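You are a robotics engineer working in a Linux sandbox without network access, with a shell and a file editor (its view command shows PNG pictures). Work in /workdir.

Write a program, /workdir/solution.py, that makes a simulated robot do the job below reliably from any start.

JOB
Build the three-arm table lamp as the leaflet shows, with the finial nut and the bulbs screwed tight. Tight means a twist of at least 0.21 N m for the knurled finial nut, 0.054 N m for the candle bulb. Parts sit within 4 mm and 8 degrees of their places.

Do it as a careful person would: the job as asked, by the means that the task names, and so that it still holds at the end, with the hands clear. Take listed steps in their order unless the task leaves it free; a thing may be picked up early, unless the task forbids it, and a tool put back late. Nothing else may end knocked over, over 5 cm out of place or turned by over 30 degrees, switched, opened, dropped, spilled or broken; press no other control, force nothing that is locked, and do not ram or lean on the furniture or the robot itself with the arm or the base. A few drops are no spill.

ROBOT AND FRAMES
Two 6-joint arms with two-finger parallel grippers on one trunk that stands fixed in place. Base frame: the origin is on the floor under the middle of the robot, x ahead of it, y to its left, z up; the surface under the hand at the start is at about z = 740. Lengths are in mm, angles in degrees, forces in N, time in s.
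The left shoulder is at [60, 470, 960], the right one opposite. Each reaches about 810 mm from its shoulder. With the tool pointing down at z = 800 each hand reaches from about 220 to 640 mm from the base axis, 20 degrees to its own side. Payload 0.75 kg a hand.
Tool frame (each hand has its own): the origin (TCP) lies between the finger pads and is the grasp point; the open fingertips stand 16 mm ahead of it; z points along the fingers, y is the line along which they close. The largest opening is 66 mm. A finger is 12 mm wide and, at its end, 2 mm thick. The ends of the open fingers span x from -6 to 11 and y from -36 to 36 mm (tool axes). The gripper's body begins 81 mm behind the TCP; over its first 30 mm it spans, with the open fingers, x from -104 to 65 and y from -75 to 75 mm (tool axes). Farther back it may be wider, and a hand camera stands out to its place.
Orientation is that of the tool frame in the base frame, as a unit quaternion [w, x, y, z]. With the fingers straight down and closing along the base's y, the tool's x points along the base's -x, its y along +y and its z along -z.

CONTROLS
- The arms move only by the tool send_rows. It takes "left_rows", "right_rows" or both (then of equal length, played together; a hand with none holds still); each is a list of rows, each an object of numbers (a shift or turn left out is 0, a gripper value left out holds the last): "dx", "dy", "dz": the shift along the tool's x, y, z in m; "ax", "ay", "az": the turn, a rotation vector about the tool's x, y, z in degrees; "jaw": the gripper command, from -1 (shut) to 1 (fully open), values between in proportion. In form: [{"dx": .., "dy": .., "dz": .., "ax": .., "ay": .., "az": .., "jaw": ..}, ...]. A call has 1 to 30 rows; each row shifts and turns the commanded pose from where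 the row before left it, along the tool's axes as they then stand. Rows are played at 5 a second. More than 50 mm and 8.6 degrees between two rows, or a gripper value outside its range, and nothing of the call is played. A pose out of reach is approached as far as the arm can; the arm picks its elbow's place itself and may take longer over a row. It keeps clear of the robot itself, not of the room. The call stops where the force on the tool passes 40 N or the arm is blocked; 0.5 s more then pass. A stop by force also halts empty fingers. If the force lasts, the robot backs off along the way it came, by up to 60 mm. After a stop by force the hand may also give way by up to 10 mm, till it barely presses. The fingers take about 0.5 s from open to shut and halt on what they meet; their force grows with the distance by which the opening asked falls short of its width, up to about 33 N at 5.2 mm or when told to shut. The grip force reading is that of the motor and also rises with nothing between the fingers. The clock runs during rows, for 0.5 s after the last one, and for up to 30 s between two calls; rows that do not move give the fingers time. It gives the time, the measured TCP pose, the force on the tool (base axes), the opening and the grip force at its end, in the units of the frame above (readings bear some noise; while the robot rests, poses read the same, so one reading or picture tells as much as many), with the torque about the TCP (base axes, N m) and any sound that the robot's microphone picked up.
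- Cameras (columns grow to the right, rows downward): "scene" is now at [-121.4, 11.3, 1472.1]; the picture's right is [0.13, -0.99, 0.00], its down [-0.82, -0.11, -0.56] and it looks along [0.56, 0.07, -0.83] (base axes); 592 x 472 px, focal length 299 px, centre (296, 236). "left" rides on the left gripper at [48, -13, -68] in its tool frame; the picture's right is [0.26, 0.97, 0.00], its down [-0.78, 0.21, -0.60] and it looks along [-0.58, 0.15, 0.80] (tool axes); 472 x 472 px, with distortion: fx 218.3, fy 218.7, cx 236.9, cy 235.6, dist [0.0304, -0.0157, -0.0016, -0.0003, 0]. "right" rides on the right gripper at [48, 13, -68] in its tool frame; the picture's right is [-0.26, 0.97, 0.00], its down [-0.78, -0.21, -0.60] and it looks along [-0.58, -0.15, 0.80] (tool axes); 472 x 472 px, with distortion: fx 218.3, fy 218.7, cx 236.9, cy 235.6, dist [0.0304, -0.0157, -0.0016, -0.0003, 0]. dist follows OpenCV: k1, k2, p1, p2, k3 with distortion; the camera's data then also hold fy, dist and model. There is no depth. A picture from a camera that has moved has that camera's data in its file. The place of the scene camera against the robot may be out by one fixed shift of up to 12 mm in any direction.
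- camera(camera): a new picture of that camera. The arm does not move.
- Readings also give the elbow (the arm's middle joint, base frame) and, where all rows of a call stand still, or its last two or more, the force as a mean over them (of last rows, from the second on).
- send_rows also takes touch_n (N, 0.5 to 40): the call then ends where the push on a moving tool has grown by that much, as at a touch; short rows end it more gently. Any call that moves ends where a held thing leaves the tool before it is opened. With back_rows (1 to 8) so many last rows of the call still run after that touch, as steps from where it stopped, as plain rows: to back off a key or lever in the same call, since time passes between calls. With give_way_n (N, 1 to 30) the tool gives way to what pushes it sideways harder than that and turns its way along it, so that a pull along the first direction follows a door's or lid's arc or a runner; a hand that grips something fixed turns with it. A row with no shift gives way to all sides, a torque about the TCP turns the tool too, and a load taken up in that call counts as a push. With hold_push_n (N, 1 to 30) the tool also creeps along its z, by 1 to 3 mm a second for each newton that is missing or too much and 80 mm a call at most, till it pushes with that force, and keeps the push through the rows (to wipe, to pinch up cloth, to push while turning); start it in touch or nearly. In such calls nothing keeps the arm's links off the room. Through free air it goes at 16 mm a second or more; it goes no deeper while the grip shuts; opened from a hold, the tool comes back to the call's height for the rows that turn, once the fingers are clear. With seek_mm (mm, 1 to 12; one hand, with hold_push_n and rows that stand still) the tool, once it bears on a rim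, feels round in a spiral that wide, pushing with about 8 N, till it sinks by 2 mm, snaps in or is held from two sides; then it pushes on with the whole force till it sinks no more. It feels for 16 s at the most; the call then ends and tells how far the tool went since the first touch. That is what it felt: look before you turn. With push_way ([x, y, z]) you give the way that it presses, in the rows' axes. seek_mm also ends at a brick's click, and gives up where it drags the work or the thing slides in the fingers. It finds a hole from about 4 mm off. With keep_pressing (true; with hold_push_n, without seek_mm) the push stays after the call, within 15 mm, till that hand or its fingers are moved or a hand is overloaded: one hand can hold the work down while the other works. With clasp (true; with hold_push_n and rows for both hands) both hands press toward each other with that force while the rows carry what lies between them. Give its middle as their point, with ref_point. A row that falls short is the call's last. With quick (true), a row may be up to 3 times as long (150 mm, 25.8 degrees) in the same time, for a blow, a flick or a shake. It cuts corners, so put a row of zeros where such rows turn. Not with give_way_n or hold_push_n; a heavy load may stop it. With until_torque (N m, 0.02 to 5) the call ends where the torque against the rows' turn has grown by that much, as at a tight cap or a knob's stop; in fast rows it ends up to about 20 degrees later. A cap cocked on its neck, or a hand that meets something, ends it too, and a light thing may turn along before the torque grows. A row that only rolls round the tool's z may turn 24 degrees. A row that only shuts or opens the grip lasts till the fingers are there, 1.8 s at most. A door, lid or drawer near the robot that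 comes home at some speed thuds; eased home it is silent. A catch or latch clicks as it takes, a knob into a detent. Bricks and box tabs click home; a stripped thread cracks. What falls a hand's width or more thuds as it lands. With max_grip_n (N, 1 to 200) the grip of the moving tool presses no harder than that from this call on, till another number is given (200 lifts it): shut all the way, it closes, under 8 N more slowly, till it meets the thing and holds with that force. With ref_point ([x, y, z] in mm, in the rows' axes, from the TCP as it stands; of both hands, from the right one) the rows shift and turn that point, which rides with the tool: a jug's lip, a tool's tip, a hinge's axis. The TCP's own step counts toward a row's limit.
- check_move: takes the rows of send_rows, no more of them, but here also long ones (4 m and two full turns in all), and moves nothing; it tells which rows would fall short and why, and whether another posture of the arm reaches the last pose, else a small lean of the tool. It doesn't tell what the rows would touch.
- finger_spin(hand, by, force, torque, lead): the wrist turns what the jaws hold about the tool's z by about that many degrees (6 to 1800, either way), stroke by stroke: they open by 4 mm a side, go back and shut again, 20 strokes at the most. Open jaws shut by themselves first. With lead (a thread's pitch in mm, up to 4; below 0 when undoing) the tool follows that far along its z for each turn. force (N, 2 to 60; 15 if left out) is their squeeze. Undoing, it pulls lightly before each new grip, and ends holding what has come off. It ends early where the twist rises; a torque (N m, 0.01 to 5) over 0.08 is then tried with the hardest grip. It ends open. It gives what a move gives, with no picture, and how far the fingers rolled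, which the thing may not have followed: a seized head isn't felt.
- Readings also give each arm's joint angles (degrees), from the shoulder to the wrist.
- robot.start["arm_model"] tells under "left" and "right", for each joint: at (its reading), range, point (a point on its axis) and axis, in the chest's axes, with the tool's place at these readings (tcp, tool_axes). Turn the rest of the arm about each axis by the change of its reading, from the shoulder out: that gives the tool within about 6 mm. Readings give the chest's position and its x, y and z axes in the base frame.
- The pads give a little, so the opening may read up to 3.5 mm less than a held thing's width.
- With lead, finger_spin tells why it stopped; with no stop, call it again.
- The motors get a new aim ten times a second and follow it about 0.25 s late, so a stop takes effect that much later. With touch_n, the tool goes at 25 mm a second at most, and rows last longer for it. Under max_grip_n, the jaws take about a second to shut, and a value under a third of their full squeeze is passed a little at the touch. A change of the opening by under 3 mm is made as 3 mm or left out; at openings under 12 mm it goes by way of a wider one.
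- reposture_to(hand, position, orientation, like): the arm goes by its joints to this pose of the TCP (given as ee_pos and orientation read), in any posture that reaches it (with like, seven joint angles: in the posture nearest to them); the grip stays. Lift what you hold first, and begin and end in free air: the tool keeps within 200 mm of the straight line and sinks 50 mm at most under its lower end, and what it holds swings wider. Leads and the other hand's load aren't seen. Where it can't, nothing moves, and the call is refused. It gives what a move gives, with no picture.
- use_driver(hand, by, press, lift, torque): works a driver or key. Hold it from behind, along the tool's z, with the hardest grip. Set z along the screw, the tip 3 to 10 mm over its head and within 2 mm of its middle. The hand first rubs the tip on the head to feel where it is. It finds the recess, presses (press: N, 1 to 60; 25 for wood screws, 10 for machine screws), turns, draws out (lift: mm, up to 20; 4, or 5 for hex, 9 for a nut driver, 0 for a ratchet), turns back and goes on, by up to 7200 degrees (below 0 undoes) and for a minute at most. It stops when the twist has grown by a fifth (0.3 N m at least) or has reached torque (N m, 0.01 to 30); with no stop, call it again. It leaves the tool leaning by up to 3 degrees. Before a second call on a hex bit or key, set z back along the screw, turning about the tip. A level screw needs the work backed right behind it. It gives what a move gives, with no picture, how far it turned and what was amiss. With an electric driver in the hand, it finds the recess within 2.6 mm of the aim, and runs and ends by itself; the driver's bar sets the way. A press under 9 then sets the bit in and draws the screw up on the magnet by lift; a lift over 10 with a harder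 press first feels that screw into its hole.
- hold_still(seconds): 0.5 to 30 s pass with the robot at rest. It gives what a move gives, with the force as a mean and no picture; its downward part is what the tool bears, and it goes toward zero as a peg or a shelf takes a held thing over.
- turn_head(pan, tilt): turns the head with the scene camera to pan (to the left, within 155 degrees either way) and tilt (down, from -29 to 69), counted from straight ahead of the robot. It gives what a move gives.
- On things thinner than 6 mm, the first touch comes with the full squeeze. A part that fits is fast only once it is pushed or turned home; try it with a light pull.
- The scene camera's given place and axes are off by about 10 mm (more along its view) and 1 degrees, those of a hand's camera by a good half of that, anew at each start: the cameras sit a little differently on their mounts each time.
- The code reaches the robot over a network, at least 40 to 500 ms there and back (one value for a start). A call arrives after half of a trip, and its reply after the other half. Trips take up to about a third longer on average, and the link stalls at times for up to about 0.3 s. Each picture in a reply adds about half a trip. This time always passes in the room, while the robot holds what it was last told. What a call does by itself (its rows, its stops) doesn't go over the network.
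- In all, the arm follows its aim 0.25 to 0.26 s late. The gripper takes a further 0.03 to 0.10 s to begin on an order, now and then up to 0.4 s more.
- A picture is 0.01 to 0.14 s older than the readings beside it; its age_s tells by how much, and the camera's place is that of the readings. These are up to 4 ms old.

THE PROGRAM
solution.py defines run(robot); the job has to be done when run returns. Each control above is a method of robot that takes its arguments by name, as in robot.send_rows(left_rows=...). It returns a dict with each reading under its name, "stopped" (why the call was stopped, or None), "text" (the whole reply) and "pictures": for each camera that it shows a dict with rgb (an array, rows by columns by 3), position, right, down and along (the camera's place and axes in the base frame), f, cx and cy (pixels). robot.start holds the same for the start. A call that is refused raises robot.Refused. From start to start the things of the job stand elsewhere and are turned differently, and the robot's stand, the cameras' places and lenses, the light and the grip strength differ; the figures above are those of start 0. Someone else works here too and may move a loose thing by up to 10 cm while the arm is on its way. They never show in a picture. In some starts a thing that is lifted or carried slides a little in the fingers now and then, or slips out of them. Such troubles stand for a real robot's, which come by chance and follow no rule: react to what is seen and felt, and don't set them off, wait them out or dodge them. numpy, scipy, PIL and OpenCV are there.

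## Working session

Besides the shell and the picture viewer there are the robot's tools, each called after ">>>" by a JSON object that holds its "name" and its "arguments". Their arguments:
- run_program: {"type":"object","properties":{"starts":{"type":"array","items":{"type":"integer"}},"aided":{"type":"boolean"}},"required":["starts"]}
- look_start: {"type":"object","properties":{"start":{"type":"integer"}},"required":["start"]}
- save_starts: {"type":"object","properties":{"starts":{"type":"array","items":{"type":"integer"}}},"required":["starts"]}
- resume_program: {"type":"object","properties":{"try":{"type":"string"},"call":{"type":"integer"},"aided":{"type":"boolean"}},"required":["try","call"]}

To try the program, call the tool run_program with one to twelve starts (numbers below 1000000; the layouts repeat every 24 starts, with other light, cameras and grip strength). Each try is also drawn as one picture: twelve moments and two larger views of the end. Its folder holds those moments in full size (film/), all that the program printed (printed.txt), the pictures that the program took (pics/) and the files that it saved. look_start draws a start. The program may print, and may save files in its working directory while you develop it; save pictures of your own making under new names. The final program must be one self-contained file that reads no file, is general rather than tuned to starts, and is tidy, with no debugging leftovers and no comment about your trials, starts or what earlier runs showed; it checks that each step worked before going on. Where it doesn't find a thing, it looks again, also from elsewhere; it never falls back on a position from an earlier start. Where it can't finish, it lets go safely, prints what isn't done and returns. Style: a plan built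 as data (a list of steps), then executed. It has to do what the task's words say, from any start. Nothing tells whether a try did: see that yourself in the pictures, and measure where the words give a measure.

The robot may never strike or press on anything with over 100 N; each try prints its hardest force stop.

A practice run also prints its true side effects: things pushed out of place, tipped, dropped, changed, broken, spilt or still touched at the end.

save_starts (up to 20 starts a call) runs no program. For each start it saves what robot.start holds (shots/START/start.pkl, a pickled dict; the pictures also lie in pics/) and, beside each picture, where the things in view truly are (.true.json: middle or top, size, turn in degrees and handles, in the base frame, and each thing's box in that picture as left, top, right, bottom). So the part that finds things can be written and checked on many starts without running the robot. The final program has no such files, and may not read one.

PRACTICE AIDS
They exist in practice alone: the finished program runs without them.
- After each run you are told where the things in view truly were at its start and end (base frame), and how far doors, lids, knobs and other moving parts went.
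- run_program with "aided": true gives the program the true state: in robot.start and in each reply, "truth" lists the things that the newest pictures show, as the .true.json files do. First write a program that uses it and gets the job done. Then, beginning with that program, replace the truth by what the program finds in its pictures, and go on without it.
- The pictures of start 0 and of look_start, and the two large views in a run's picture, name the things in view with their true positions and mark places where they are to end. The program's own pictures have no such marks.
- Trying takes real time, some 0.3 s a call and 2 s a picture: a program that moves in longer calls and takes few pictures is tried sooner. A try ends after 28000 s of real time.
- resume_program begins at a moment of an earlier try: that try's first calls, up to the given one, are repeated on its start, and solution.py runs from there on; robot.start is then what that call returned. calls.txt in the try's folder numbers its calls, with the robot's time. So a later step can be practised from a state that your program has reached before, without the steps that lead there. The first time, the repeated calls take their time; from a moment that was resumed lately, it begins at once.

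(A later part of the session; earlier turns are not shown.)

```bash
cd /workdir/dev; cat src/42_find* wrap.py build.py lg.sh ed.py; cat lib.py
```

```text
# ------------------------------------------------------------------ finding things

def looks(views, points):
    """How much each place of a table of points looks like each stuff, over the pictures that show it."""
    total, weights = np.zeros((STUFFS,) + points.shape[:-1], np.float32), np.full(points.shape[:-1], 0.05, np.float32)
    for view in views:
        pixels = view.pixels(points)
        weight = view.shows(pixels) * np.minimum(300 / length(points - view.eye), 2).astype(np.float32) ** 3
        rows = np.flatnonzero(weight.any(1))
        if len(rows):
            total[:, rows] += weight[rows] * stuff_map(view.colours(pixels[rows]))
            weights += weight
    return total / weights


def grid_over(low, high, step, height=0.0):
    x, y = np.meshgrid(*[np.arange(low[k], high[k], step) for k in (X, Y)], indexing="ij")
    return np.stack([x, y, np.full(x.shape, height)], -1)


class Mat:
    """The felt board that lies on the table."""

    BORDER = 8.0

    def __init__(self, views):
        grid = grid_over(*WORK_SPACE, 4, MAT_TOP)
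        patches, _ = ndimage.label(ndimage.binary_opening(looks(views, grid)[FELT] > 0.45))
        felt = grid[patches == np.bincount(patches[patches > 0]).argmax()]
        middle, size, turn = cv2.minAreaRect(felt[:, :2].astype(np.float32))
        self.frame, self.half = inverse(shift(*middle, 0) @ spin(Z, turn)), np.array(size) / 2 + 2 + self.BORDER

    def depth(self, points):
        """How far inside its edge the points lie."""
        return (self.half - np.abs(points @ self.frame[:2, :3].T + self.frame[:2, 3])).min(-1)

    def floor(self, points):
        return np.where(self.depth(points) > 0, MAT_TOP, TABLE_TOP)

    def afloat(self, part):
        """How far a loose part is above what it should rest on."""
        return part.pose[Z, 3] - RACK_TOP if part.kind == "arm" else (part.skin[:, Z] - self.floor(part.skin)).min()


class Volume:
    """The colours of the space over a patch of the table."""

    STEP, LAYERS = 5.0, 20

    def __init__(self, views, mat, low, high):
        self.views, self.mat, self.ground = views, mat, grid_over(low, high, self.STEP)
        self.ground[..., Z] = ndimage.uniform_filter(mat.floor(self.ground), 7)
        self.heights = (np.arange(self.LAYERS) + 0.5) * self.STEP
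        self.looks = np.stack([looks(views, self.ground + UP * height) for height in self.heights], 1)

    def likeness(self, shape, pose):
        """How well the shape, at this pose over each place of the ground, agrees with the colours."""
        size = int(shape.reach / self.STEP) + 4
        kernels = np.zeros((STUFFS, self.LAYERS, 2 * size + 1, 2 * size + 1), np.float32)
        for body in shape.bodies:
            cells = np.round(carried(pose, body.skin(2.5)) / self.STEP + [size, size, -0.5]).astype(int)
            cells = cells[(cells[:, Z] >= 0) & (cells[:, Z] < self.LAYERS)]
            np.add.at(kernels[body.stuff], (cells[:, Z], cells[:, X], cells[:, Y]), float(body.stuff != NOTHING))
        kernels /= kernels.sum()
        shadow = ndimage.binary_dilation(ndimage.binary_fill_holes(kernels.any((0, 1))))
        round_it = kernels.any((0, 2, 3))[:, None, None] & ndimage.binary_dilation(shadow, iterations=2) & ~shadow
        kernels[shape.stuff] -= 0.9 * round_it / round_it.sum()
        return sum(cv2.filter2D(self.looks[stuff, layer], -1, kernels[stuff, layer])
                   for stuff, layer in np.argwhere(kernels.any((2, 3))))

    def guesses(self, kind, tilt, free):
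        """For each likely place of a part that rests at this tilt, the poses worth trying."""
        shape = SHAPES[kind]
        poses = spin(Z, np.arange(0, 360, 15)) @ spin(Y, tilt) @ shift(-shape.middle)
        poses[:, Z, 3] -= carried(poses[0], shape.skin)[:, Z].min()
        if kind == "arm":
            poses[:, Z, 3] = RACK_TOP - MAT_TOP
        upright = tilt % 180 == 0 and kind != "arm"
        likeness = np.array([self.likeness(shape, pose) for pose in (poses[:1] if upright else poses)])
        best = likeness.max(0)
        peaks = np.argwhere((best == ndimage.maximum_filter(best, 7)) & (best > 0.1) & free)
        others = [0, 2, 4, 6] if kind == "hub" else [0] if upright or kind == "arm" else range(0, 24, 3)
        for i, j in sorted(peaks, key=lambda peak: -best[tuple(peak)])[:12 if upright else COUNTS[kind] + 3]:
            yield [Part(kind, shift(self.ground[i, j]) @ poses[(likeness[:, i, j].argmax() + k) % 24]) for k in others]

    def find(self, kinds, known, taken, rounds):
        """Looks for parts of the listed kinds, away from the known parts and from points that are taken."""
        found = []
        for round_ in rounds:
            missing = Counter(kinds) - Counter(part.kind for part in found)
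            there, tried = known + found, []
            solid = cKDTree(np.vstack([taken] + [part.skin[::3] for part in there]))
            free = np.isinf(solid.query(self.ground + 12 * UP, distance_upper_bound=5)[0])
            for kind, tilt in [(kind, tilt) for kind in missing for tilt in round_.get(kind, ())]:
                for poses in self.guesses(kind, tilt, free):
                    poses = [guess for guess in poses if not any(guess.overlaps(other) for other in there)]
                    if poses:
                        part = max(poses, key=lambda guess: self.settle(guess, there, 4, (9, 5, 2.5)))
                        tried.append((self.settle(part, there, 7, (4, 2, 1.2)) - 0.02 * (tilt > 0), part))
            for support, part in sorted(tried, key=lambda pair: -pair[0]):
                part.support = support
                if support > 0.3 and missing[part.kind] and not any(part.overlaps(other) for other in found):
                    missing[part.kind] -= 1
                    found.append(part)
        return found

    def cloths(self, parts):
        """Points on the low heaps of cloth beside the mat."""
        heaps = ndimage.binary_opening((self.looks[CLOTH, 2] > 0.7) & (self.mat.depth(self.ground) < 0), iterations=2)
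        points = (self.ground + UP * np.minimum(ndimage.distance_transform_edt(heaps) * 4, 45)[..., None])[heaps]
        return points[cKDTree(np.vstack([part.skin for part in parts])).query(points)[0] > 15]

    def settle(self, part, others, count, reaches):
        """Fits a part whose place is roughly known; returns how well the pictures bear it out."""
        found = fit([part], nearest_views(self.views, part.middle, count), shift(part.middle), loose_spread(part), others, reaches)
        part.move(found.motion)
        return found.support * ramp(abs(self.mat.afloat(part)), 14, 4)


FINDING = [dict(foot=[0], arm=[0], bead=[0]),
           dict(stem=[0], hub=[0], cover=[0], nut=[0], pan=[0], sleeve=[0], bulb=[72, 100], shade=[0, 88]), RESTS]


def leaflet_points(views, spots):
    """The upright leaflet as a sheet of points, from the spots printed on it."""
    spots = spots[(spots[:, Z] > MAT_TOP + 15) & (spots[:, X] > 400) & (spots[:, X] < 1000) & (np.abs(spots[:, Y]) < 450)]
    trios = spots[np.random.default_rng(0).integers(len(spots), size=(300, 3))]
    normals = unit(np.cross(trios[:, 1] - trios[:, 0], trios[:, 2] - trios[:, 0]) + 1e-6)
    agree = np.abs(np.einsum("nkd,nd->nk", spots - trios[:, :1], normals)) < 3
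    printed = spots[agree[(agree.sum(1) * (np.abs(normals[:, Z]) < 0.6)).argmax()]]
    middle = printed.mean(0)
    normal = np.linalg.svd(printed - middle, full_matrices=False)[2][2]
    across = unit(np.cross(UP, normal))
    axes = np.array([across, np.cross(normal, across)])
    sheet = grid_over([-450, -400], [450, ((printed - middle) @ axes[1]).max() + 45], 5)[..., :2] @ axes + middle
    sheet = sheet[:, sheet[:, :, Z].mean(0) > MAT_TOP]
    strips, _ = ndimage.label(np.median(looks(views, sheet[:, 2:12])[WHITE], 1) > 0.8)
    paper = np.flatnonzero(np.isin(strips, np.flatnonzero(np.bincount(strips)[1:] > 8) + 1))
    return sheet[paper.min():paper.max() + 1].reshape(-1, 3)


def nearest_views(views, point, count):
    shown = [view for view in views if view.shows(view.pixels(point), length(point - view.eye))]
    return sorted(shown, key=lambda view: length(view.eye - point))[:count]


def loose_spread(part):
    """How far a loose part may be from a rough guess."""
    standing = abs(part.pose[Z, Z]) > 0.9
    tilt = 1 if part.kind == "arm" else 0 if standing and part.kind != "shade" else 7
    return np.array([5, 5, 2.5, tilt, tilt, 12])


# ================================================================== development wrapper
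import pickle, time, traceback, os
from PIL import Image
np.set_printoptions(suppress=True, linewidth=200, precision=1, floatmode="fixed")
TRUE_NAMES={'lamp foot':'foot','brass stem':'stem','china bead':'bead','lamp hub':'hub','hub cover':'cover','lamp arm':'arm','drip pan':'pan','candle sleeve':'sleeve','tulip shade':'shade'}
class Dev: job=None; n=0; last=None; truth=[]; out=None; crops=[]; records=[]; depth=0; number=0
def say(*a): print(f"{Dev.n:4d} {Dev.last['clock']:6.0f}",*a,file=Dev.out,flush=True)
def things_of(t):
    if isinstance(t,dict): return t['things'] if 'things' in t else [x for v in t.values() for x in things_of(v)]
    return [x for v in t for x in ([v] if 'name' in v else things_of(v))]
class Spy:
    def __init__(s,robot): s.r=robot; s.start=robot.start; s.Refused=robot.Refused; Dev.last=robot.start if 'clock' in robot.start else dict(clock=0)
    def __getattr__(s,name):
        def call(**kw):
            r=getattr(s.r,name)(**kw); Dev.n+=1
            if 'left_ee_pos' in r: Dev.last=r
            if r.get('truth') and name=='camera': Dev.truth=things_of(r['truth'])
            if r.get('stopped'): say('STOPPED',r['stopped'])
            for k in r:
                if 'sound' in k or 'out of reach' in k: say('NOTE',k,r[k])
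            return r
        return call
def crop(v,parts,text,size=200,others=()):
    px=v.pixels(np.vstack([p.skin for p in parts])); px=px[(px>-500).all(1)]; px=np.clip(px,-20,492) if len(px) else np.zeros((1,2)); c=(px.min(0)+px.max(0))/2; r=max((px.max(0)-px.min(0)).max()/2*1.2,25); s=size/(2*r); o=c-r
    im=cv2.warpAffine(np.clip((v.rgb/255)**.75*255,0,255).astype(np.uint8),np.array([[s,0,(.5-o[0])*s-.5],[0,s,(.5-o[1])*s-.5]]),(size,size),flags=cv2.INTER_LINEAR)
    L=sight(v,[(p.shape,p.pose) for p in parts],[(p.shape,p.pose) for p in others])
    for p in v.pixels(L.points):
        q=np.round((p-o+.5)*s-.5).astype(int)
        if (q>=0).all() and (q<size).all(): im[q[1],q[0]]=(255,0,0)
    cv2.putText(im,text,(2,12),0,.4,(0,0,0),3); cv2.putText(im,text,(2,12),0,.4,(255,255,255),1); return im
def flush_crops(name):
    if Dev.crops:
        ims=Dev.crops+[0*Dev.crops[0]]*(-len(Dev.crops)%8); Image.fromarray(np.vstack([np.hstack(ims[i:i+8]) for i in range(0,len(ims),8)])).save(f'crops_{name}.jpg',quality=88)
    pickle.dump(Dev.records,open(f'fits_{name}.pkl','wb')); Dev.crops=[]; Dev.records=[]
def true_of(part):
    T=[t for t in Dev.truth if TRUE_NAMES.get(t['name'])==part.kind]
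    if not T: return ''
    c=lambda t:np.array(t['centre'],float); t=min(T,key=lambda t:length(c(t)-part.middle)); F=[t for t in Dev.truth if t['name']=='lamp foot']
    d=part.middle-c(t)
    return f"true {c(t)} tilt {t['tilt']}"+(f" relerr {d-(Dev.job.foot.middle-c(F[0]))}" if F and part.kind!='foot' else f" err {d}")
def logged(name):
    inner=globals()[name]
    def outer(parts,views,axes,spread,others=(),*a,**k):
        Dev.depth+=1; t=time.process_time()
        try: f=inner(parts,views,axes,spread,others,*a,**k)
        finally: Dev.depth-=1
        import sys; who=sys._getframe(1).f_code.co_name
        if Dev.depth==0 and who!='settle':
            moved=[Part(p.kind,f.motion@p.pose) for p in parts]
            say('  ',who,parts[0].kind,f.step,f'sup {f.support:.2f} n {f.evidence:.0f}',true_of(moved[0]),f'{time.process_time()-t:.1f}s')
            Dev.records.append(dict(who=who,parts=[(p.kind,p.pose) for p in parts],others=[(p.kind,p.pose) for p in others],axes=axes,spread=spread,step=f.step,support=f.support,truth=Dev.truth,
                views=[(v.number,v.arm.side,v.joints,v.opening,v.focal,v.centre,v.distortion) for v in views]))
            Dev.crops.append(crop(views[-1],moved,f'{views[-1].number} {who[:9]} {parts[0].kind} {f.support:.2f}',others=others))
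        return f
    globals()[name]=outer
logged('fit'); logged('best_fit')
def patch(cls,name,before=None,after=None):
    inner=getattr(cls,name)
    def outer(*a,**k):
        if before: before(*a,**k)
        r=inner(*a,**k)
        if after: after(r,*a,**k)
        return r
    setattr(cls,name,outer)
def keep(v,h):
    v.number=Dev.n; os.makedirs('views',exist_ok=True); pickle.dump((cv2.imencode('.png',v.rgb,[cv2.IMWRITE_PNG_COMPRESSION,1])[1],(v.number,v.arm.side,v.joints,v.opening,v.focal,v.centre,v.distortion),Dev.truth),open(f'views/{Dev.n}.pkl','wb'))
patch(Hand,'look',after=keep)
def feel(h): return f"F {np.array(Dev.last[h.side+'_wrist_force'])} w {h.opening}"
patch(Hand,'glide',after=lambda r,h,T,speed=.4,free=True:say('   glide',h.side,h.pose[:3,3],'miss',h.pose[:3,3]-T[:3,3],f'{length(to_step(inverse(T)@h.pose)[3:]):.1f}',feel(h)))
patch(Hand,'swing',after=lambda r,h,c,o=None:say('   swing',h.side,len(c),h.pose[:3,3],h.joints.round().astype(int),'miss',h.pose[:3,3]-h.arm.tool(c[-1])[:3,3]))
patch(Hand,'twirl',after=lambda r,h,c,d,*a,**k:say('   twirl',h.side,round(d),f'q6 {h.joints[5]:.0f} z {h.pose[2,3]:.1f} twist {-h.twist:.2f}',feel(h)))
patch(Hand,'shut',after=lambda r,h,f:say('   shut',h.side,feel(h),Dev.last[h.side+'_gripper_force']))
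patch(Planner,'next_leg',after=lambda r,s,part,goal:say(' plan',part.kind,'held' if part.host in s.hands else 'loose',part.middle,'->',r[1].pose[:3,3],r[0].hand.side,f'lean {angle_between((r[1].pose@r[0].grasp)[:3,2],-UP):.0f} camera {"up" if (r[1].pose@r[0].grasp)[2,0]>0 else "down"} cost {r[0].cost:.0f}',np.array(r[0].openings,float)))
patch(Worker,'search',before=lambda s,p:say(' SEARCH',p.kind,p.middle),after=lambda r,s,p:say(' FOUND',p.kind,p.middle,p.pose[:3,2],true_of(p)))
Dev.troubles=0
def _t(s,*a): say('TROUBLE',*a)
patch(Trouble,'__init__',before=_t)
def _g(job):
    Dev.troubles+=1
    if Dev.troubles>=MAX_TROUBLES: raise Done
patch(Worker,'shun_attempt',after=lambda r,job:_g(job))
MAX_TROUBLES=3
Dev.moves=[]
def _b(h,path,speed=1.0,free=True,opening=None): h._was=dict(side=h.side,m0=h.motors.copy(),aim0=h.aim.copy(),way0=h.way.copy(),lag0=h.lag.copy(),trim=h.trim.copy(),target=np.array(path)[-1],speed=speed,free=free,load=h.load and h.load.kind)
def _a(r,h,*a,**k): Dev.moves.append(dict(h.__dict__.pop('_was'),m1=h.motors.copy(),aim1=h.aim.copy(),way1=h.way.copy(),n=Dev.n,F=Dev.last[h.side+'_wrist_force']))
patch(Hand,'follow',before=_b,after=_a)
def dump(job):
    P=job.room.parts; host=lambda p:None if p.host is None else p.host.side if p.host in job.hands else P.index(p.host)
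    return dict(parts=[(p.kind,p.seat,host(p),p.support,p.lost,p.tight) for p in P],fixed=job.room.fixed,mat=job.room.mat.__dict__,site=job.site,shunned=job.planner.shunned,n=Dev.n,
        hands=[({k:v for k,v in h.__dict__.items() if k not in('robot','arm','load','view')},h.arm.__dict__) for h in job.hands])
def restore(job,S):
    P=[Part(k,seat,None,sup,lost,tight) for k,seat,_,sup,lost,tight in S['parts']]
    for p,e in zip(P,S['parts']):
        p.host=None if e[2] is None else job.hands[e[2]=='right'] if isinstance(e[2],str) else P[e[2]]
        if isinstance(e[2],str): p.host.load=p
    mat=Mat.__new__(Mat); mat.__dict__.update(S['mat']); job.room=Room(mat,P,S['fixed']); job.planner=Planner(job.room,job.hands); job.foot=job.planner.foot; job.site=S['site']; job.planner.shunned=S['shunned']; Dev.n=S['n']
    for h,(d,a) in zip(job.hands,S['hands']): h.__dict__.update(d); h.trim=d.get('trim',d.get('gear_play')); h.arm.__dict__.update(a)
real_carry_out,real_run=carry_out,run
class Done(BaseException): pass
def carry_out(job,step):
    Dev.job=job; k=Dev.number; Dev.number+=1
    if RESUME and k==0:
        restore(job,pickle.load(open(RESUME[0],'rb')))
    if RESUME and k<RESUME[1]: return True
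    if k>=STOP: raise Done
    if job.room: pickle.dump(dump(job),open(f'state_{k}.pkl','wb'))
    say('STEP',k,*step,f'cpu {time.process_time():.0f}')
    try: return real_carry_out(job,step)
    finally:
        flush_crops(k)
        if k==0 and job.room: say('found',' '.join(f'{p.kind}:{p.support:.2f}' for p in job.room.parts))
def run(robot):
    Dev.out=open('log.txt','w')
    if 'left_ee_pos' not in robot.start:
        S=pickle.load(open(RESUME[0],'rb')); robot.start.update({f'{s}_{k}':v for s in('left','right') for k,v in dict(orientation=[0,0,1,0],ee_pos=[300,0,1000],gripper_width=66,torque=[0,0,0]).items()})
    try: real_run(Spy(robot))
    except Done: pickle.dump(dump(Dev.job),open(f'state_{STOP if Dev.troubles<MAX_TROUBLES else 98}.pkl','wb')); say('STEP',STOP,'(stop)')
    except Exception: say(traceback.format_exc()); print(traceback.format_exc()[-500:])
    pickle.dump(Dev.moves,open('moves.pkl','wb')); say('END',f'cpu {time.process_time():.0f}')
"""build.py final | dev [stop] | resume RUN STEP [stop] | exp RUN STEP FILE"""
import sys,glob,pickle
code=''.join(open(f).read() for f in sorted(glob.glob('/workdir/dev/src/*.py'))); a=sys.argv[1:]
if a[0]=='dev': code+=f"\nRESUME,STOP=None,{a[1] if a[1:] else 99}\n"+open('/workdir/dev/wrap.py').read()
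if a[0] in ('resume','exp'):
    f=f'/workdir/runs/{a[1]}/state_{a[2]}.pkl'; code+=f"\nRESUME,STOP=({f!r},{a[2]}),{a[3] if a[3:] and a[0]=='resume' else 99}\n"+open('/workdir/dev/wrap.py').read(); print('resume',a[1],'call',pickle.load(open(f,'rb'))['n'])
    if a[0]=='exp': code+=open(a[3]).read()+"\nJob.experiment=experiment; PLAN[RESUME[1]:]=[('experiment',)]; ATTEMPTS=1; Job.give_up=lambda s:None\n"
compile(code,'solution.py','exec'); open('/workdir/solution.py','w').write(code)
#!/bin/bash
# lg.sh RUN from to
awk -v a=$2 -v b=$3 '$1>=a && $1<=b' /workdir/runs/$1/log.txt | sed -E 's/ +/ /g; s/\[ /[/g; s/ [0-9.]+s$//; s/locate_lamp foot/lamp/; s/ n [0-9]+ true/ T/; s/glide (l|r)[a-z]+/g\1/; s/\.0([] ])/\1/g' | cut -d' ' -f2,4- | cut -c1-170
import os; os.chdir('/workdir/dev')
def sub(f,a,b,n=1):
    import glob; f=glob.glob(f'src/{f}*')[0] if not os.path.exists(f) else f
    s=open(f).read(); assert s.count(a)>=1,(f,a); assert n==0 or s.count(a)==n,(f,s.count(a),a); open(f,'w').write(s.replace(a,b))
"""dev loader: executes the source modules into this namespace"""
import glob, os, json, pickle, sys, time
for _f in sorted(glob.glob('/workdir/dev/src/*.py')):
    exec(compile(open(_f).read(), _f, 'exec'), globals())
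np.set_printoptions(suppress=True, linewidth=200, precision=2)
from PIL import Image
def cam_of(P):
    T=shift(P['position']); u,_,v=np.linalg.svd(np.array([P['right'],P['down'],P['along']]).T); T[:3,:3]=u@v; return T
def load_views(run,upto=999):
    arms=[Arm('left'),Arm('right')]; V=[]; L=pickle.load(open(f'/workdir/runs/{run}/log.pkl','rb'))
    for i,e in enumerate(L[:upto]):
        if e['name']=='camera' and e['kw']['camera']!='scene':
            h=e['kw']['camera']; a=arms[h=='right']; P=e['r']['pictures'][h]
            v=View(a,P,a.backward(cam_of(P)@inverse(a.given_mount)),e['last'][h+'_gripper_width']); v.index=i; V.append(v)
    return arms,V
def montage(ims,out,cols=4,scale=1.0):
    ims=[cv2.resize(np.ascontiguousarray(i),None,fx=scale,fy=scale,interpolation=cv2.INTER_AREA if scale<1 else cv2.INTER_CUBIC) for i in ims]
    h=max(i.shape[0] for i in ims); w=max(i.shape[1] for i in ims); W=np.zeros((h*-(-len(ims)//cols),w*cols,3),np.uint8)
    for j,i in enumerate(ims): W[j//cols*h:j//cols*h+i.shape[0],j%cols*w:j%cols*w+i.shape[1]]=i if i.ndim==3 else i[...,None]
    Image.fromarray(W).save(out if out[0]=='/' else '/workdir/dev/'+out)
S7=[0,3,5,6,9,10,13,14,19,20,21,23]
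def calibrated(n):
    run=f'007_start{n}'; arms,V=load_views(run,38); E,P=pickle.load(open(f'/workdir/dev/cal_{run}.pkl','rb'))
    for a,e in zip(arms,E): a.errors=e
    for v in V: v.place()
    for a in arms: balance_colours(a,V)
    return arms,V,P
def truth_of(n): return json.load(open(glob.glob(f'/workdir/shots/{n%24}/pics/*scene*.true.json')[0]))['things']
NAMES={'lamp foot':'foot','brass stem':'stem','china bead':'bead','lamp hub':'hub','hub cover':'cover','lamp arm':'arm','drip pan':'pan','candle sleeve':'sleeve','tulip shade':'shade'}
def ortho(v,T,ur,vr,s=3,gamma=1):
    u,w=np.meshgrid(np.arange(ur[0],ur[1],1/s),np.arange(vr[1],vr[0],-1/s))
    px=v.pixels(carried(T,np.stack([u,w,0*u],-1).reshape(-1,3))).reshape(u.shape+(2,)).astype(np.float32)
    return cv2.remap(np.clip((v.rgb/255.)**gamma*255,0,255).astype(np.uint8),px,None,cv2.INTER_CUBIC)
def draw(v,parts,im,s=1,o=(0,0),col=(255,0,0),others=()):
    L=sight(v,[(p.shape,p.pose) for p in parts],[(p.shape,p.pose) for p in others])
    for p,n in zip(v.pixels(L.points),L.normals):
        q=(p-o+.5)*s-.5; t=n[::-1]*[1,-1]*1.2
        cv2.line(im,tuple(((q-t)*16).astype(int).tolist()),tuple(((q+t)*16).astype(int).tolist()),col,1,cv2.LINE_AA,4)
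    return im
def crop(v,parts,size=300,pad=1.25,others=(),gamma=.75,text=''):
    px=v.pixels(np.vstack([p.skin for p in parts])); px=px[(px>-500).all(1)]; px=np.clip(px,-20,492) if len(px) else np.zeros((1,2)); c=(px.min(0)+px.max(0))/2; r=max((px.max(0)-px.min(0)).max()/2*pad,12); s=size/(2*r); o=c-r
    im=cv2.warpAffine(np.clip((v.rgb/255)**gamma*255,0,255).astype(np.uint8),np.array([[s,0,(.5-o[0])*s-.5],[0,s,(.5-o[1])*s-.5]]),(size,size),flags=cv2.INTER_CUBIC)
    im=draw(v,parts,im,s,o,others=others); cv2.putText(im,text,(2,12),0,.42,(0,0,0),3); cv2.putText(im,text,(2,12),0,.42,(255,255,255),1); return im
def tilt_of(T): return float(angle_between(T[:3,2],UP))
def room_of(n):
    m,leaf,cl,arms=pickle.load(open(f'/workdir/dev/room_{n}.pkl','rb')); mat=Mat.__new__(Mat); mat.__dict__.update(m)
    parts=[Part(k,p) for k,p in pickle.load(open(f'/workdir/dev/found_{n}.pkl','rb'))]
    racks=[carried(shift(*p.pose[:2,3],MAT_TOP)@spin(Z,bearing(p.pose[:3,0])),SHAPES['rack'].skin) for p in parts if p.kind=='arm']
    return Room(mat,parts,np.vstack([leaf,cl,*racks])),arms
COL=dict(foot=(200,200,200),stem=(255,160,0),bead=(0,0,255),hub=(255,255,0),arm=(200,170,0),cover=(255,100,0),nut=(255,0,0),pan=(160,120,0),sleeve=(255,255,255),bulb=(0,255,255),shade=(255,120,200))
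def topview(room,s=.45,text='',extra=()):
    im=np.zeros((int(680*s),int(1250*s),3),np.uint8); px=lambda p:(np.clip(((830-p[...,0])*s).astype(int),0,im.shape[0]-1),np.clip(((650-p[...,1])*s).astype(int),0,im.shape[1]-1))
    g=grid_over(*WORK_SPACE,1.5).reshape(-1,3); im[px(g[room.mat.depth(g)>0])]=(20,60,30); im[px(room.fixed)]=(110,110,110)
    for sh in ([60,470],[60,-470]):
        for r in (500,560):
            a=np.linspace(0,6.3,500); im[px(np.c_[sh[0]+r*np.cos(a),sh[1]+r*np.sin(a)])]=(90,90,200)
    for p in sorted(room.parts,key=lambda p:p.middle[2]): im[px(p.skin)]=COL[p.kind]
    for e in extra: im[px(e)]=(0,255,0)
    cv2.putText(im,text,(2,14),0,.5,(255,255,255),1); return im
def run_arms(run,k=None):
    f=sorted(glob.glob(f'/workdir/runs/{run}/state_*.pkl'))[0] if k is None else f'/workdir/runs/{run}/state_{k}.pkl'
    S=pickle.load(open(f,'rb')); arms={}
    for d,a in S['hands']:
        arms[a['side']]=Arm(a['side']); arms[a['side']].__dict__.update(a)
    return arms
_views={}
def view_of(run,arms,rec):
    n,side,joints,opening,focal,centre,dist=rec
    if (run,n) not in _views:
        f=glob.glob(f'/workdir/runs/{run}/views/{n}.pkl') or glob.glob(f'/workdir/runs/{run}/pics/{n:03d}_{side}.*[gG]'); assert f,(run,n)
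        v=View(arms[side],dict(rgb=cv2.imdecode(pickle.load(open(f[0],'rb'))[0],1) if f[0].endswith('pkl') else np.array(Image.open(f[0]).convert('RGB')),f=focal[0],fy=focal[1],cx=centre[0]+.5,cy=centre[1]+.5,dist=dist),joints,opening); v.number=n; _views[run,n]=v
    return _views[run,n]
def records(run,k):
    arms=run_arms(run); R=pickle.load(open(f'/workdir/runs/{run}/fits_{k}.pkl','rb'))
    for r in R:
        try: r['V']=[view_of(run,arms,v) for v in r['views']]
        except AssertionError: r['V']=None
        m=r['axes']@from_step(r['step'])@inverse(r['axes']); r['n']=r['views'][-1][0]
        r['before']=[Part(k,p) for k,p in r['parts']]; r['after']=[Part(k,m@p) for k,p in r['parts']]; r['O']=[Part(k,p) for k,p in r['others']]
    return R
def job_of(run,k):
    S=pickle.load(open(f'/workdir/runs/{run}/state_{k}.pkl','rb')); src=open('/workdir/dev/wrap.py').read(); G=dict(globals(),Dev=type('Dev',(),{}))
    exec(src[src.index('def restore'):src.index('real_carry_out,')],G)
    class R: start={f'{s}_{k}':v for s in('left','right') for k,v in dict(orientation=[0,0,1,0],ee_pos=[300,0,1000],gripper_width=66,torque=[0,0,0]).items()}
    job=Job(R); G['restore'](job,S); return job
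```

```bash
cd /workdir/dev; cat exp/peck.py; ls /workdir/runs | tail -8; cut -c1-200 /workdir/runs/045*/log.txt | tail -n +1 | head -120
```

```text
KIND='bead'
def experiment(job):
    _,part,goal=job.planner.choose(KIND); job.take(part,job.planner.next_leg(part,goal)[0]); tr,leg=job.planner.next_leg(part,goal); goal=replace(leg,seat=leg.seat@spin(Z,tr.spin)); hand=tr.hand
    at=lambda height,aim=(0,0,0):shift(aim)@raised(goal.pose,height)@inverse(part.seat)
    views=[]
    def measure():
        views.append(job.examine(hand)); job.locate_lamp(views[:1]+views[1:][-1:],carried(goal.pose,UP*goal.entry),goal.host)
    job.travel(hand,hand.arm.joints_for(job.planner.viewpoint(hand,goal,at(goal.entry+32)))); measure(); hand.glide(at(goal.entry+28)); hand.glide(at(goal.entry+12)); measure()
    rec=[]; off=lambda:(part.pose-raised(goal.pose,goal.entry))[:3,3]; F=lambda:np.array(Dev.last[hand.side+'_wrist_force'])
    G=sorted(itertools.product(np.arange(-2,2.1,1),repeat=2),key=lambda a:np.hypot(*a))[:21]
    for k,a in enumerate(G+G[:13]):
        aim=(*a,0); hand.glide(at(goal.entry+7,aim)); hand.glide(at(goal.entry+2,aim)); o0,f0=off(),F()
        hand.glide(at(goal.entry-3,aim),.15,free=False); o1,f1=off(),F()
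        hand.glide(at(goal.entry+5,aim)); o2=off()
        t=''
        if k%3==2: hand.look(); t=true_of(part)
        say('PECK',np.array(a),o0,o1,f0[2],f1[2],o2,t)
041_start0
042_start0
043_start0
044_start0
044_start3
044_start5
044_start6
045_start5
  76    172 STEP 2 experiment cpu 0
  76    172  plan bead loose [411.2  30.5 764.7] -> [522.2 -48.5 821.7] right lean 22 camera down cost 3 [55.5 55.5]
  77    175    swing right 1 [389.6  21.9 832.5] [ 60  44  69 -17  53  51] miss [ 1.2 -0.2 -0.4]
  78    175    locate bead [ 0.4 -0.4  0.3  0.1  0.0 -0.0] sup 0.63 n 78 true [403.0  29.0 764.0] tilt 0 relerr [ 0.3  0.6 -0.3] 0.0s
  79    178    glide right [401.4  25.7 800.1] miss [ 0.2 -0.6 -0.1] 0.5 F [-4.2 -6.3  1.4] w 55.9
  80    178    locate bead [-0.4 -0.4  0.5  0.0 -0.0 -0.0] sup 0.57 n 151 true [403.0  29.0 764.0] tilt 0 relerr [-0.2  0.1 -0.1] 0.0s
  81    180    glide right [408.9  27.8 782.4] miss [ 1.1 -0.6  0.5] 0.2 F [-4.1 -7.2  1.9] w 55.9
  82    180    locate bead [-0.4 -0.1  0.9  0.0 -0.1 -0.0] sup 0.49 n 226 true [403.0  29.0 764.0] tilt 0 relerr [-0.6  0.1  0.3] 0.0s
  83    182    glide right [410.6  29.9 774.7] miss [-0.3  0.3  1.7] 0.3 F [-2.1 -4.7  2.1] w 55.9
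  84    184    shut right F [-4.4 -5.9  2.3] w 39.5 32.5
  85    187    glide right [411.7  32.1 819.8] miss [0.2 1.6 0.2] 0.3 F [ 2.5  3.8 -4.7] w 39.5
  86    187    examine bead [ 0.1  0.6 -0.5  0.4 -1.1 -0.1] sup 0.29 n 62 true [404.0  31.0 809.0] tilt 0 relerr [-1.5 -0.0  1.2] 0.3s
  86    187    examine bead [-0.1  0.5 -0.2  0.2 -0.4 -0.1] sup 0.29 n 62 true [404.0  31.0 809.0] tilt 0 relerr [-1.3 -0.0  1.0] 0.0s
  86    187  plan bead held [411.2  31.1 810.5] -> [522.2 -48.5 821.7] right lean 22 camera down cost 1 [ 0.0 55.5]
  87    191    swing right 3 [543.3 -91.9 963.1] [41 41 48 -9 73 31] miss [-2.0 -0.3 -3.2]
  88    191    examine bead [ 0.2  0.5 -0.3  0.3  0.9 -0.1] sup 0.24 n 62 true [534.0 -93.0 952.0] tilt 1 relerr [-0.3  0.3  0.6] 0.3s
  88    191    locate_lamp foot [-0.2  0.5  0.0 -0.2 -0.1  0.0] sup 0.69 n 285 true [514.0 -49.0 829.0] tilt 0 err [8.2 0.6 0.0] 0.0s
  89    194    glide right [523.7 -47.3 960.8] miss [ 0.6 -0.1 -0.9] 0.2 F [-7.8 -9.0 -3.3] w 39.5
  90    196    glide right [523.4 -47.2 946.6] miss [0.3 0.0 1.0] 0.2 F [10.3 11.5  1.0] w 39.5
  91    196    examine bead [ 0.4  0.7 -0.6  0.3  0.6 -0.1] sup 0.24 n 62 true [515.0 -48.0 936.0] tilt 0 relerr [-1.2 -0.1  1.6] 0.3s
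  91    196    locate_lamp foot [ 0.0 -0.1  0.8 -0.2  0.1  0.0] sup 0.67 n 691 true [514.0 -49.0 829.0] tilt 0 err [8.0 0.5 0.8] 0.1s
  92    199    glide right [522.4 -46.9 942.6] miss [-0.7  0.4  1.2] 0.2 F [9.9 9.7 0.0] w 39.5
  93    200    glide right [523.5 -48.0 935.5] miss [ 0.4 -0.7 -0.9] 0.3 F [-0.2 -0.4  1.2] w 39.5
  94    202    glide right [523.4 -47.7 933.0] miss [ 0.3 -0.4  1.6] 0.3 F [9.6 9.1 1.7] w 39.5
  95    204    glide right [523.8 -46.6 937.6] miss [ 0.7  0.7 -1.9] 0.3 F [-1.8 -1.9 -0.5] w 39.5
  95    204 PECK [0.0 0.0] [ 0.4 -0.8  1.1] [ 0.4 -0.4 -1.4] 1.2 1.7 [0.8 0.7 3.1] 
  96    206    glide right [521.8 -47.5 943.2] miss [-0.4 -0.2  1.8] 0.3 F [ 0.6  0.4 -3.1] w 39.5
  97    208    glide right [522.5 -47.1 939.2] miss [0.4 0.2 2.8] 0.2 F [ 3.9  4.6 -1.0] w 39.5
  98    210    glide right [522.9 -47.2 933.1] miss [0.8 0.2 1.7] 0.1 F [1.3 1.2 6.9] w 39.5
  99    212    glide right [522.1 -46.8 939.3] miss [ 0.0  0.5 -0.2] 0.2 F [ 1.3  0.5 -3.7] w 39.5
  99    212 PECK [-1.0  0.0] [-0.6  0.3  4.8] [-0.2  0.2 -1.3] -1.0 6.9 [-0.9  0.5  4.8] 
 100    214    glide right [523.1 -48.3 940.0] miss [-0.1  0.0 -1.4] 0.4 F [-3.3 -3.1 -0.4] w 39.5
 101    216    glide right [523.6 -49.0 938.0] miss [ 0.4 -0.6  1.6] 0.3 F [9.5 9.6 0.6] w 39.5
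 102    218    glide right [523.2 -48.3 931.4] miss [ 0.0 -0.0 -0.0] 0.1 F [ 8.9 10.0 -0.2] w 39.5
 103    220    glide right [523.6 -48.2 940.2] miss [0.5 0.1 0.7] 0.3 F [ 4.1  4.2 -3.1] w 39.5
 104    220 PECK [ 0.0 -1.0] [ 0.3 -1.7  3.6] [-0.0 -1.0 -3.0] 0.6 -0.2 [ 0.6 -0.9  5.7] true [515.0 -49.0 930.0] tilt 0 relerr [-0.2 -1.2 -0.3]
 105    222    glide right [523.5 -47.0 941.2] miss [ 0.4 -0.7 -0.2] 0.4 F [-7.8 -8.4 -2.0] w 39.5
 106    224    glide right [523.4 -47.0 935.6] miss [ 0.3 -0.6 -0.8] 0.2 F [0.8 1.4 1.0] w 39.5
 107    226    glide right [523.5 -47.0 933.7] miss [ 0.3 -0.7  2.2] 0.6 F [1.2 1.1 8.2] w 39.5
 108    227    glide right [522.5 -45.5 936.5] miss [-0.7  0.8 -2.9] 0.2 F [4.6 3.8 2.2] w 39.5
 108    227 PECK [0.0 1.0] [0.2 0.4 1.2] [ 0.5  0.2 -0.8] 1.0 8.2 [-0.7  1.9  2.1] 
 109    229    glide right [523.2 -46.9 944.7] miss [-0.9  0.4  3.3] 0.3 F [ 7.0  7.9 -0.7] w 39.5
 110    231    glide right [523.6 -47.4 935.0] miss [-0.5 -0.0 -1.4] 0.1 F [-0.9 -1.7  0.7] w 39.5
 111    233    glide right [524.1 -47.2 932.9] miss [-0.1  0.1  1.5] 0.1 F [ 3.3  3.6 10.4] w 39.5
 112    235    glide right [524.3 -47.6 936.7] miss [ 0.1 -0.2 -2.7] 0.2 F [-7.7 -7.1 -2.6] w 39.5
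 112    235 PECK [1.0 0.0] [ 0.4 -0.1  0.6] [ 1.0  0.1 -1.5] 0.7 10.4 [ 1.2 -0.3  2.3] 
 113    237    glide right [520.5 -48.7 939.6] miss [-1.7 -0.3 -1.8] 0.4 F [10.6 10.9  0.3] w 39.5
 114    238    glide right [522.1 -48.1 936.4] miss [-0.0  0.2 -0.0] 0.2 F [-1.5 -2.1  1.2] w 39.5
 115    240    glide right [522.5 -47.8 934.5] miss [0.4 0.5 3.1] 0.2 F [6.8 6.6 0.9] w 39.5
 116    242    glide right [523.0 -48.0 939.0] miss [ 0.9  0.3 -0.4] 0.3 F [ 1.4  0.4 -3.8] w 39.5
 117    242 PECK [-1.0 -1.0] [-1.1 -0.9  2.0] [-0.6 -0.4  0.1] 1.2 0.9 [-0.0 -0.7  4.5] true [514.0 -49.0 929.0] tilt 2 relerr [-0.3 -0.4 -0.5]
 118    244    glide right [522.6 -46.2 942.8] miss [0.5 0.1 1.4] 0.2 F [-8.9 -7.8 -3.1] w 39.5
 119    246    glide right [521.6 -45.9 936.2] miss [-0.6  0.4 -0.2] 0.2 F [ 5.8  5.8 -0.7] w 39.5
 120    248    glide right [523.2 -46.2 933.6] miss [1.1 0.1 2.2] 0.2 F [1.2 2.0 5.3] w 39.5
 121    250    glide right [521.9 -46.1 937.4] miss [-0.3  0.2 -2.0] 0.2 F [ 3.1  1.9 -3.7] w 39.5
 121    250 PECK [-1.0  1.0] [-1.6  1.5  1.8] [ 0.2  1.2 -0.8] -0.7 5.3 [-1.3  1.2  3.0] 
 122    252    glide right [524.0 -48.0 940.5] miss [-0.2  0.3 -0.9] 0.3 F [-7.4 -7.9 -2.5] w 39.5
 123    254    glide right [524.5 -48.5 936.3] miss [ 0.4 -0.1 -0.2] 0.1 F [-0.5  0.4  1.3] w 39.5
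 124    256    glide right [524.2 -48.1 932.8] miss [0.1 0.2 1.3] 0.2 F [8.8 9.8 0.2] w 39.5
 125    257    glide right [525.2 -48.6 939.1] miss [ 1.0 -0.3 -0.3] 0.1 F [ 1.1  1.0 -3.9] w 39.5
 125    257 PECK [ 1.0 -1.0] [ 1.3 -1.1  1.8] [ 1.0 -0.7 -1.7] 1.3 0.2 [ 2.1 -1.2  4.7] 
 126    259    glide right [524.3 -46.1 942.1] miss [0.2 0.2 0.6] 0.2 F [-6.2 -6.6 -1.2] w 39.5
 127    261    glide right [524.4 -46.0 938.3] miss [0.3 0.3 1.8] 0.1 F [ 9.8 10.6 -0.3] w 39.5
 128    263    glide right [524.2 -46.2 934.4] miss [0.1 0.1 2.9] 0.3 F [9.8 9.9 2.4] w 39.5
 129    265    glide right [524.5 -46.3 939.8] miss [0.4 0.0 0.4] 0.1 F [-7.2 -7.5 -2.0] w 39.5
 130    265 PECK [1.0 1.0] [1.2 1.3 3.8] [ 1.1  1.2 -0.1] -0.3 2.4 [1.4 1.0 5.4] true [516.0 -47.0 929.0] tilt 2 relerr [-0.2 -0.9  0.1]
 131    267    glide right [521.2 -47.4 940.3] miss [ 0.1 -0.1 -1.1] 0.3 F [11.1  9.9  0.6] w 39.5
 132    269    glide right [521.2 -47.2 936.7] miss [0.1 0.1 0.3] 0.1 F [10.6 11.1 -0.6] w 39.5
 133    271    glide right [520.9 -47.4 934.6] miss [-0.2 -0.1  3.2] 0.1 F [ 8.4  9.7 -0.6] w 39.5
 134    273    glide right [520.9 -48.1 936.6] miss [-0.2 -0.7 -2.8] 0.1 F [-4.1 -4.8 -1.0] w 39.5
 134    273 PECK [-2.0  0.0] [-2.0  0.1  2.3] [-2.2 -0.1  0.2] -0.6 -0.6 [-2.2 -0.7  2.2] 
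 135    275    glide right [522.4 -49.2 940.6] miss [-0.7  0.2 -0.8] 0.1 F [-6.3 -6.3 -1.9] w 39.5
 136    277    glide right [522.6 -48.6 932.8] miss [-0.5  0.7 -3.6] 0.2 F [5.1 6.0 2.8] w 39.5
 137    278    glide right [522.8 -48.8 931.2] miss [-0.3  0.5 -0.2] 0.3 F [0.9 0.8 0.7] w 39.5
 138    280    glide right [523.9 -49.6 941.2] miss [ 0.8 -0.3  1.8] 0.1 F [-7.4 -7.0 -2.8] w 39.5
 138    280 PECK [ 0.0 -2.0] [-0.5 -1.3 -1.6] [-0.3 -1.4 -3.2] 2.8 0.7 [ 0.8 -2.3  6.8] 
 139    282    glide right [522.5 -46.4 943.0] miss [-0.6 -1.0  1.6] 0.1 F [-8.5 -8.0 -2.2] w 39.5
 140    284    glide right [523.2 -45.2 938.6] miss [0.1 0.1 2.2] 0.3 F [1.3 0.8 2.0] w 39.5
 141    286    glide right [523.8 -44.7 934.8] miss [0.7 0.6 3.4] 0.6 F [2.2 2.5 6.5] w 39.5
 142    288    glide right [522.6 -44.7 939.8] miss [-0.5  0.6  0.3] 0.1 F [-7.7 -8.2 -1.8] w 39.5
 143    288 PECK [0.0 2.0] [0.1 2.3 4.2] [0.9 2.8 0.4] 2.0 6.5 [-0.6  2.6  5.3] true [514.0 -46.0 930.0] tilt 2 relerr [-0.8 -0.5 -0.5]
 144    290    glide right [524.7 -47.2 941.6] miss [-0.4  0.1  0.1] 0.4 F [-8.1 -8.3 -2.1] w 39.5
 145    292    glide right [525.4 -48.2 935.2] miss [ 0.3 -0.8 -1.2] 0.4 F [ 9.8 10.5 -0.8] w 39.5
 146    294    glide right [524.9 -48.1 933.7] miss [-0.2 -0.8  2.2] 0.2 F [-4.7 -5.5  3.3] w 39.5
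 147    296    glide right [525.5 -47.6 939.0] miss [ 0.4 -0.2 -0.4] 0.2 F [-1.9 -2.2  0.3] w 39.5
 147    296 PECK [2.0 0.0] [ 2.2 -0.7  0.8] [ 1.7 -0.9 -0.8] -0.8 3.3 [ 2.4 -0.3  4.6] 
 148    298    glide right [521.5 -48.7 941.2] miss [ 0.4 -0.3 -0.2] 0.4 F [ 6.6  6.0 -0.8] w 39.5
 149    299    glide right [521.2 -48.3 937.4] miss [0.1 0.1 1.0] 0.3 F [10.5 10.9  0.3] w 39.5
 150    302    glide right [521.8 -48.6 929.5] miss [ 0.7 -0.3 -1.9] 0.2 F [3.9 4.2 2.6] w 39.5
 151    303    glide right [521.7 -49.3 937.7] miss [ 0.5 -1.0 -1.7] 0.2 F [-5.0 -6.3 -2.3] w 39.5
 151    303 PECK [-2.0 -1.0] [-1.9 -0.9  3.0] [-1.3 -1.2 -4.9] 0.3 2.6 [-1.5 -2.0  3.3] 
 152    305    glide right [520.9 -46.7 943.9] miss [-0.2 -0.4  2.5] 0.1 F [-8.9 -8.6 -2.8] w 39.5
 153    307    glide right [521.0 -45.8 938.5] miss [-0.2  0.5  2.1] 0.2 F [0.3 0.8 1.7] w 39.5
 154    309    glide right [521.0 -44.7 934.8] miss [-0.2  1.6  3.4] 0.7 F [3.9 4.6 9.7] w 39.5
 155    311    glide right [521.3 -46.1 938.0] miss [ 0.2  0.2 -1.4] 0.3 F [-7.2 -6.6 -2.7] w 39.5
 156    311 PECK [-2.0  1.0] [-2.1  1.5  4.1] [-2.0  2.9  0.4] 1.7 9.7 [-1.8  1.2  3.6] true [513.0 -47.0 928.0] tilt 2 relerr [-0.8 -0.8 -0.3]
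 157    313    glide right [521.9 -47.4 942.4] miss [-0.2  1.9  1.0] 0.3 F [ 5.9  6.1 -2.8] w 39.5
 158    315    glide right [522.1 -49.0 937.6] miss [-0.1  0.3  1.2] 0.3 F [ 9.9 10.1 -0.5] w 39.5
 159    317    glide right [522.3 -48.9 930.3] miss [ 0.2  0.4 -1.1] 0.3 F [-5.0 -4.0  0.2] w 39.5
 160    319    glide right [522.4 -48.9 939.7] miss [0.2 0.4 0.3] 0.2 F [ 0.6  0.0 -4.4] w 39.5
 160    319 PECK [-1.0 -2.0] [-1.0 -1.6  3.2] [-0.7 -1.5 -4.1] -0.5 0.2 [-0.7 -1.5  5.3] 
 161    321    glide right [522.9 -45.8 942.1] miss [ 0.8 -0.5  0.7] 0.4 F [-3.3 -2.0 -0.9] w 39.5
 162    322    glide right [522.7 -46.1 936.3] miss [ 0.6 -0.8 -0.2] 0.3 F [11.4 10.4  0.3] w 39.5
 163    324    glide right [522.1 -45.6 934.7] miss [-0.0 -0.3  3.3] 0.3 F [ 3.2  3.8 -1.2] w 39.5
 164    326    glide right [520.5 -45.0 941.1] miss [-1.6  0.3  1.7] 0.2 F [-7.1 -7.5 -2.6] w 39.5
 164    326 PECK [-1.0  2.0] [-0.4  1.1  1.8] [-1.0  1.8  0.2] 0.3 -1.2 [-2.5  2.4  6.7] 
 165    328    glide right [524.4 -49.3 940.6] miss [ 0.2 -0.0 -0.9] 0.2 F [3.5 3.4 1.4] w 39.5
 166    330    glide right [525.2 -49.5 936.1] miss [ 1.0 -0.2 -0.3] 0.5 F [0.7 1.3 2.0] w 39.5
 167    332    glide right [524.1 -49.5 933.8] miss [-0.1 -0.2  2.3] 0.2 F [8.1 8.9 1.2] w 39.5
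 168    334    glide right [523.1 -48.1 939.5] miss [-1.0  1.2  0.1] 0.3 F [-7.8 -7.8 -1.9] w 39.5
 169    334 PECK [ 1.0 -2.0] [ 1.9 -2.1  1.7] [ 0.9 -2.1 -0.7] 2.0 1.2 [ 0.1 -0.7  5.1] true [514.0 -49.0 929.0] tilt 2 relerr [ 0.0 -0.8 -0.0]
 170    336    glide right [524.2 -45.7 942.6] miss [ 0.1 -0.4  1.1] 0.2 F [-7.4 -6.6 -1.9] w 39.5
 171    338    glide right [524.5 -45.1 939.4] miss [0.4 0.2 3.0] 0.2 F [8.9 8.2 0.6] w 39.5
 172    340    glide right [524.1 -45.5 934.8] miss [-0.0 -0.2  3.4] 0.2 F [9.7 9.0 1.6] w 39.5
 173    342    glide right [523.2 -44.8 939.9] miss [-0.9  0.5  0.4] 0.3 F [-7.6 -8.5 -2.9] w 39.5
 173    342 PECK [1.0 2.0] [1.4 2.2 5.0] [1.0 1.8 0.4] 0.6 1.6 [0.0 2.5 5.4] 
 174    344    glide right [525.4 -49.5 939.5] miss [ 0.3 -1.2 -1.9] 0.5 F [11.0 11.1  0.4] w 39.5
 175    345    glide right [523.4 -48.6 932.6] miss [-1.7 -0.2 -3.8] 0.6 F [-7.2 -7.2 -0.8] w 39.5
 176    347    glide right [523.8 -48.1 932.5] miss [-1.3  0.2  1.1] 0.1 F [ 5.4  7.0 -1.9] w 39.5
 177    349    glide right [524.6 -48.7 938.6] miss [-0.5 -0.4 -0.8] 0.1 F [-8.0 -7.2 -2.2] w 39.5
```

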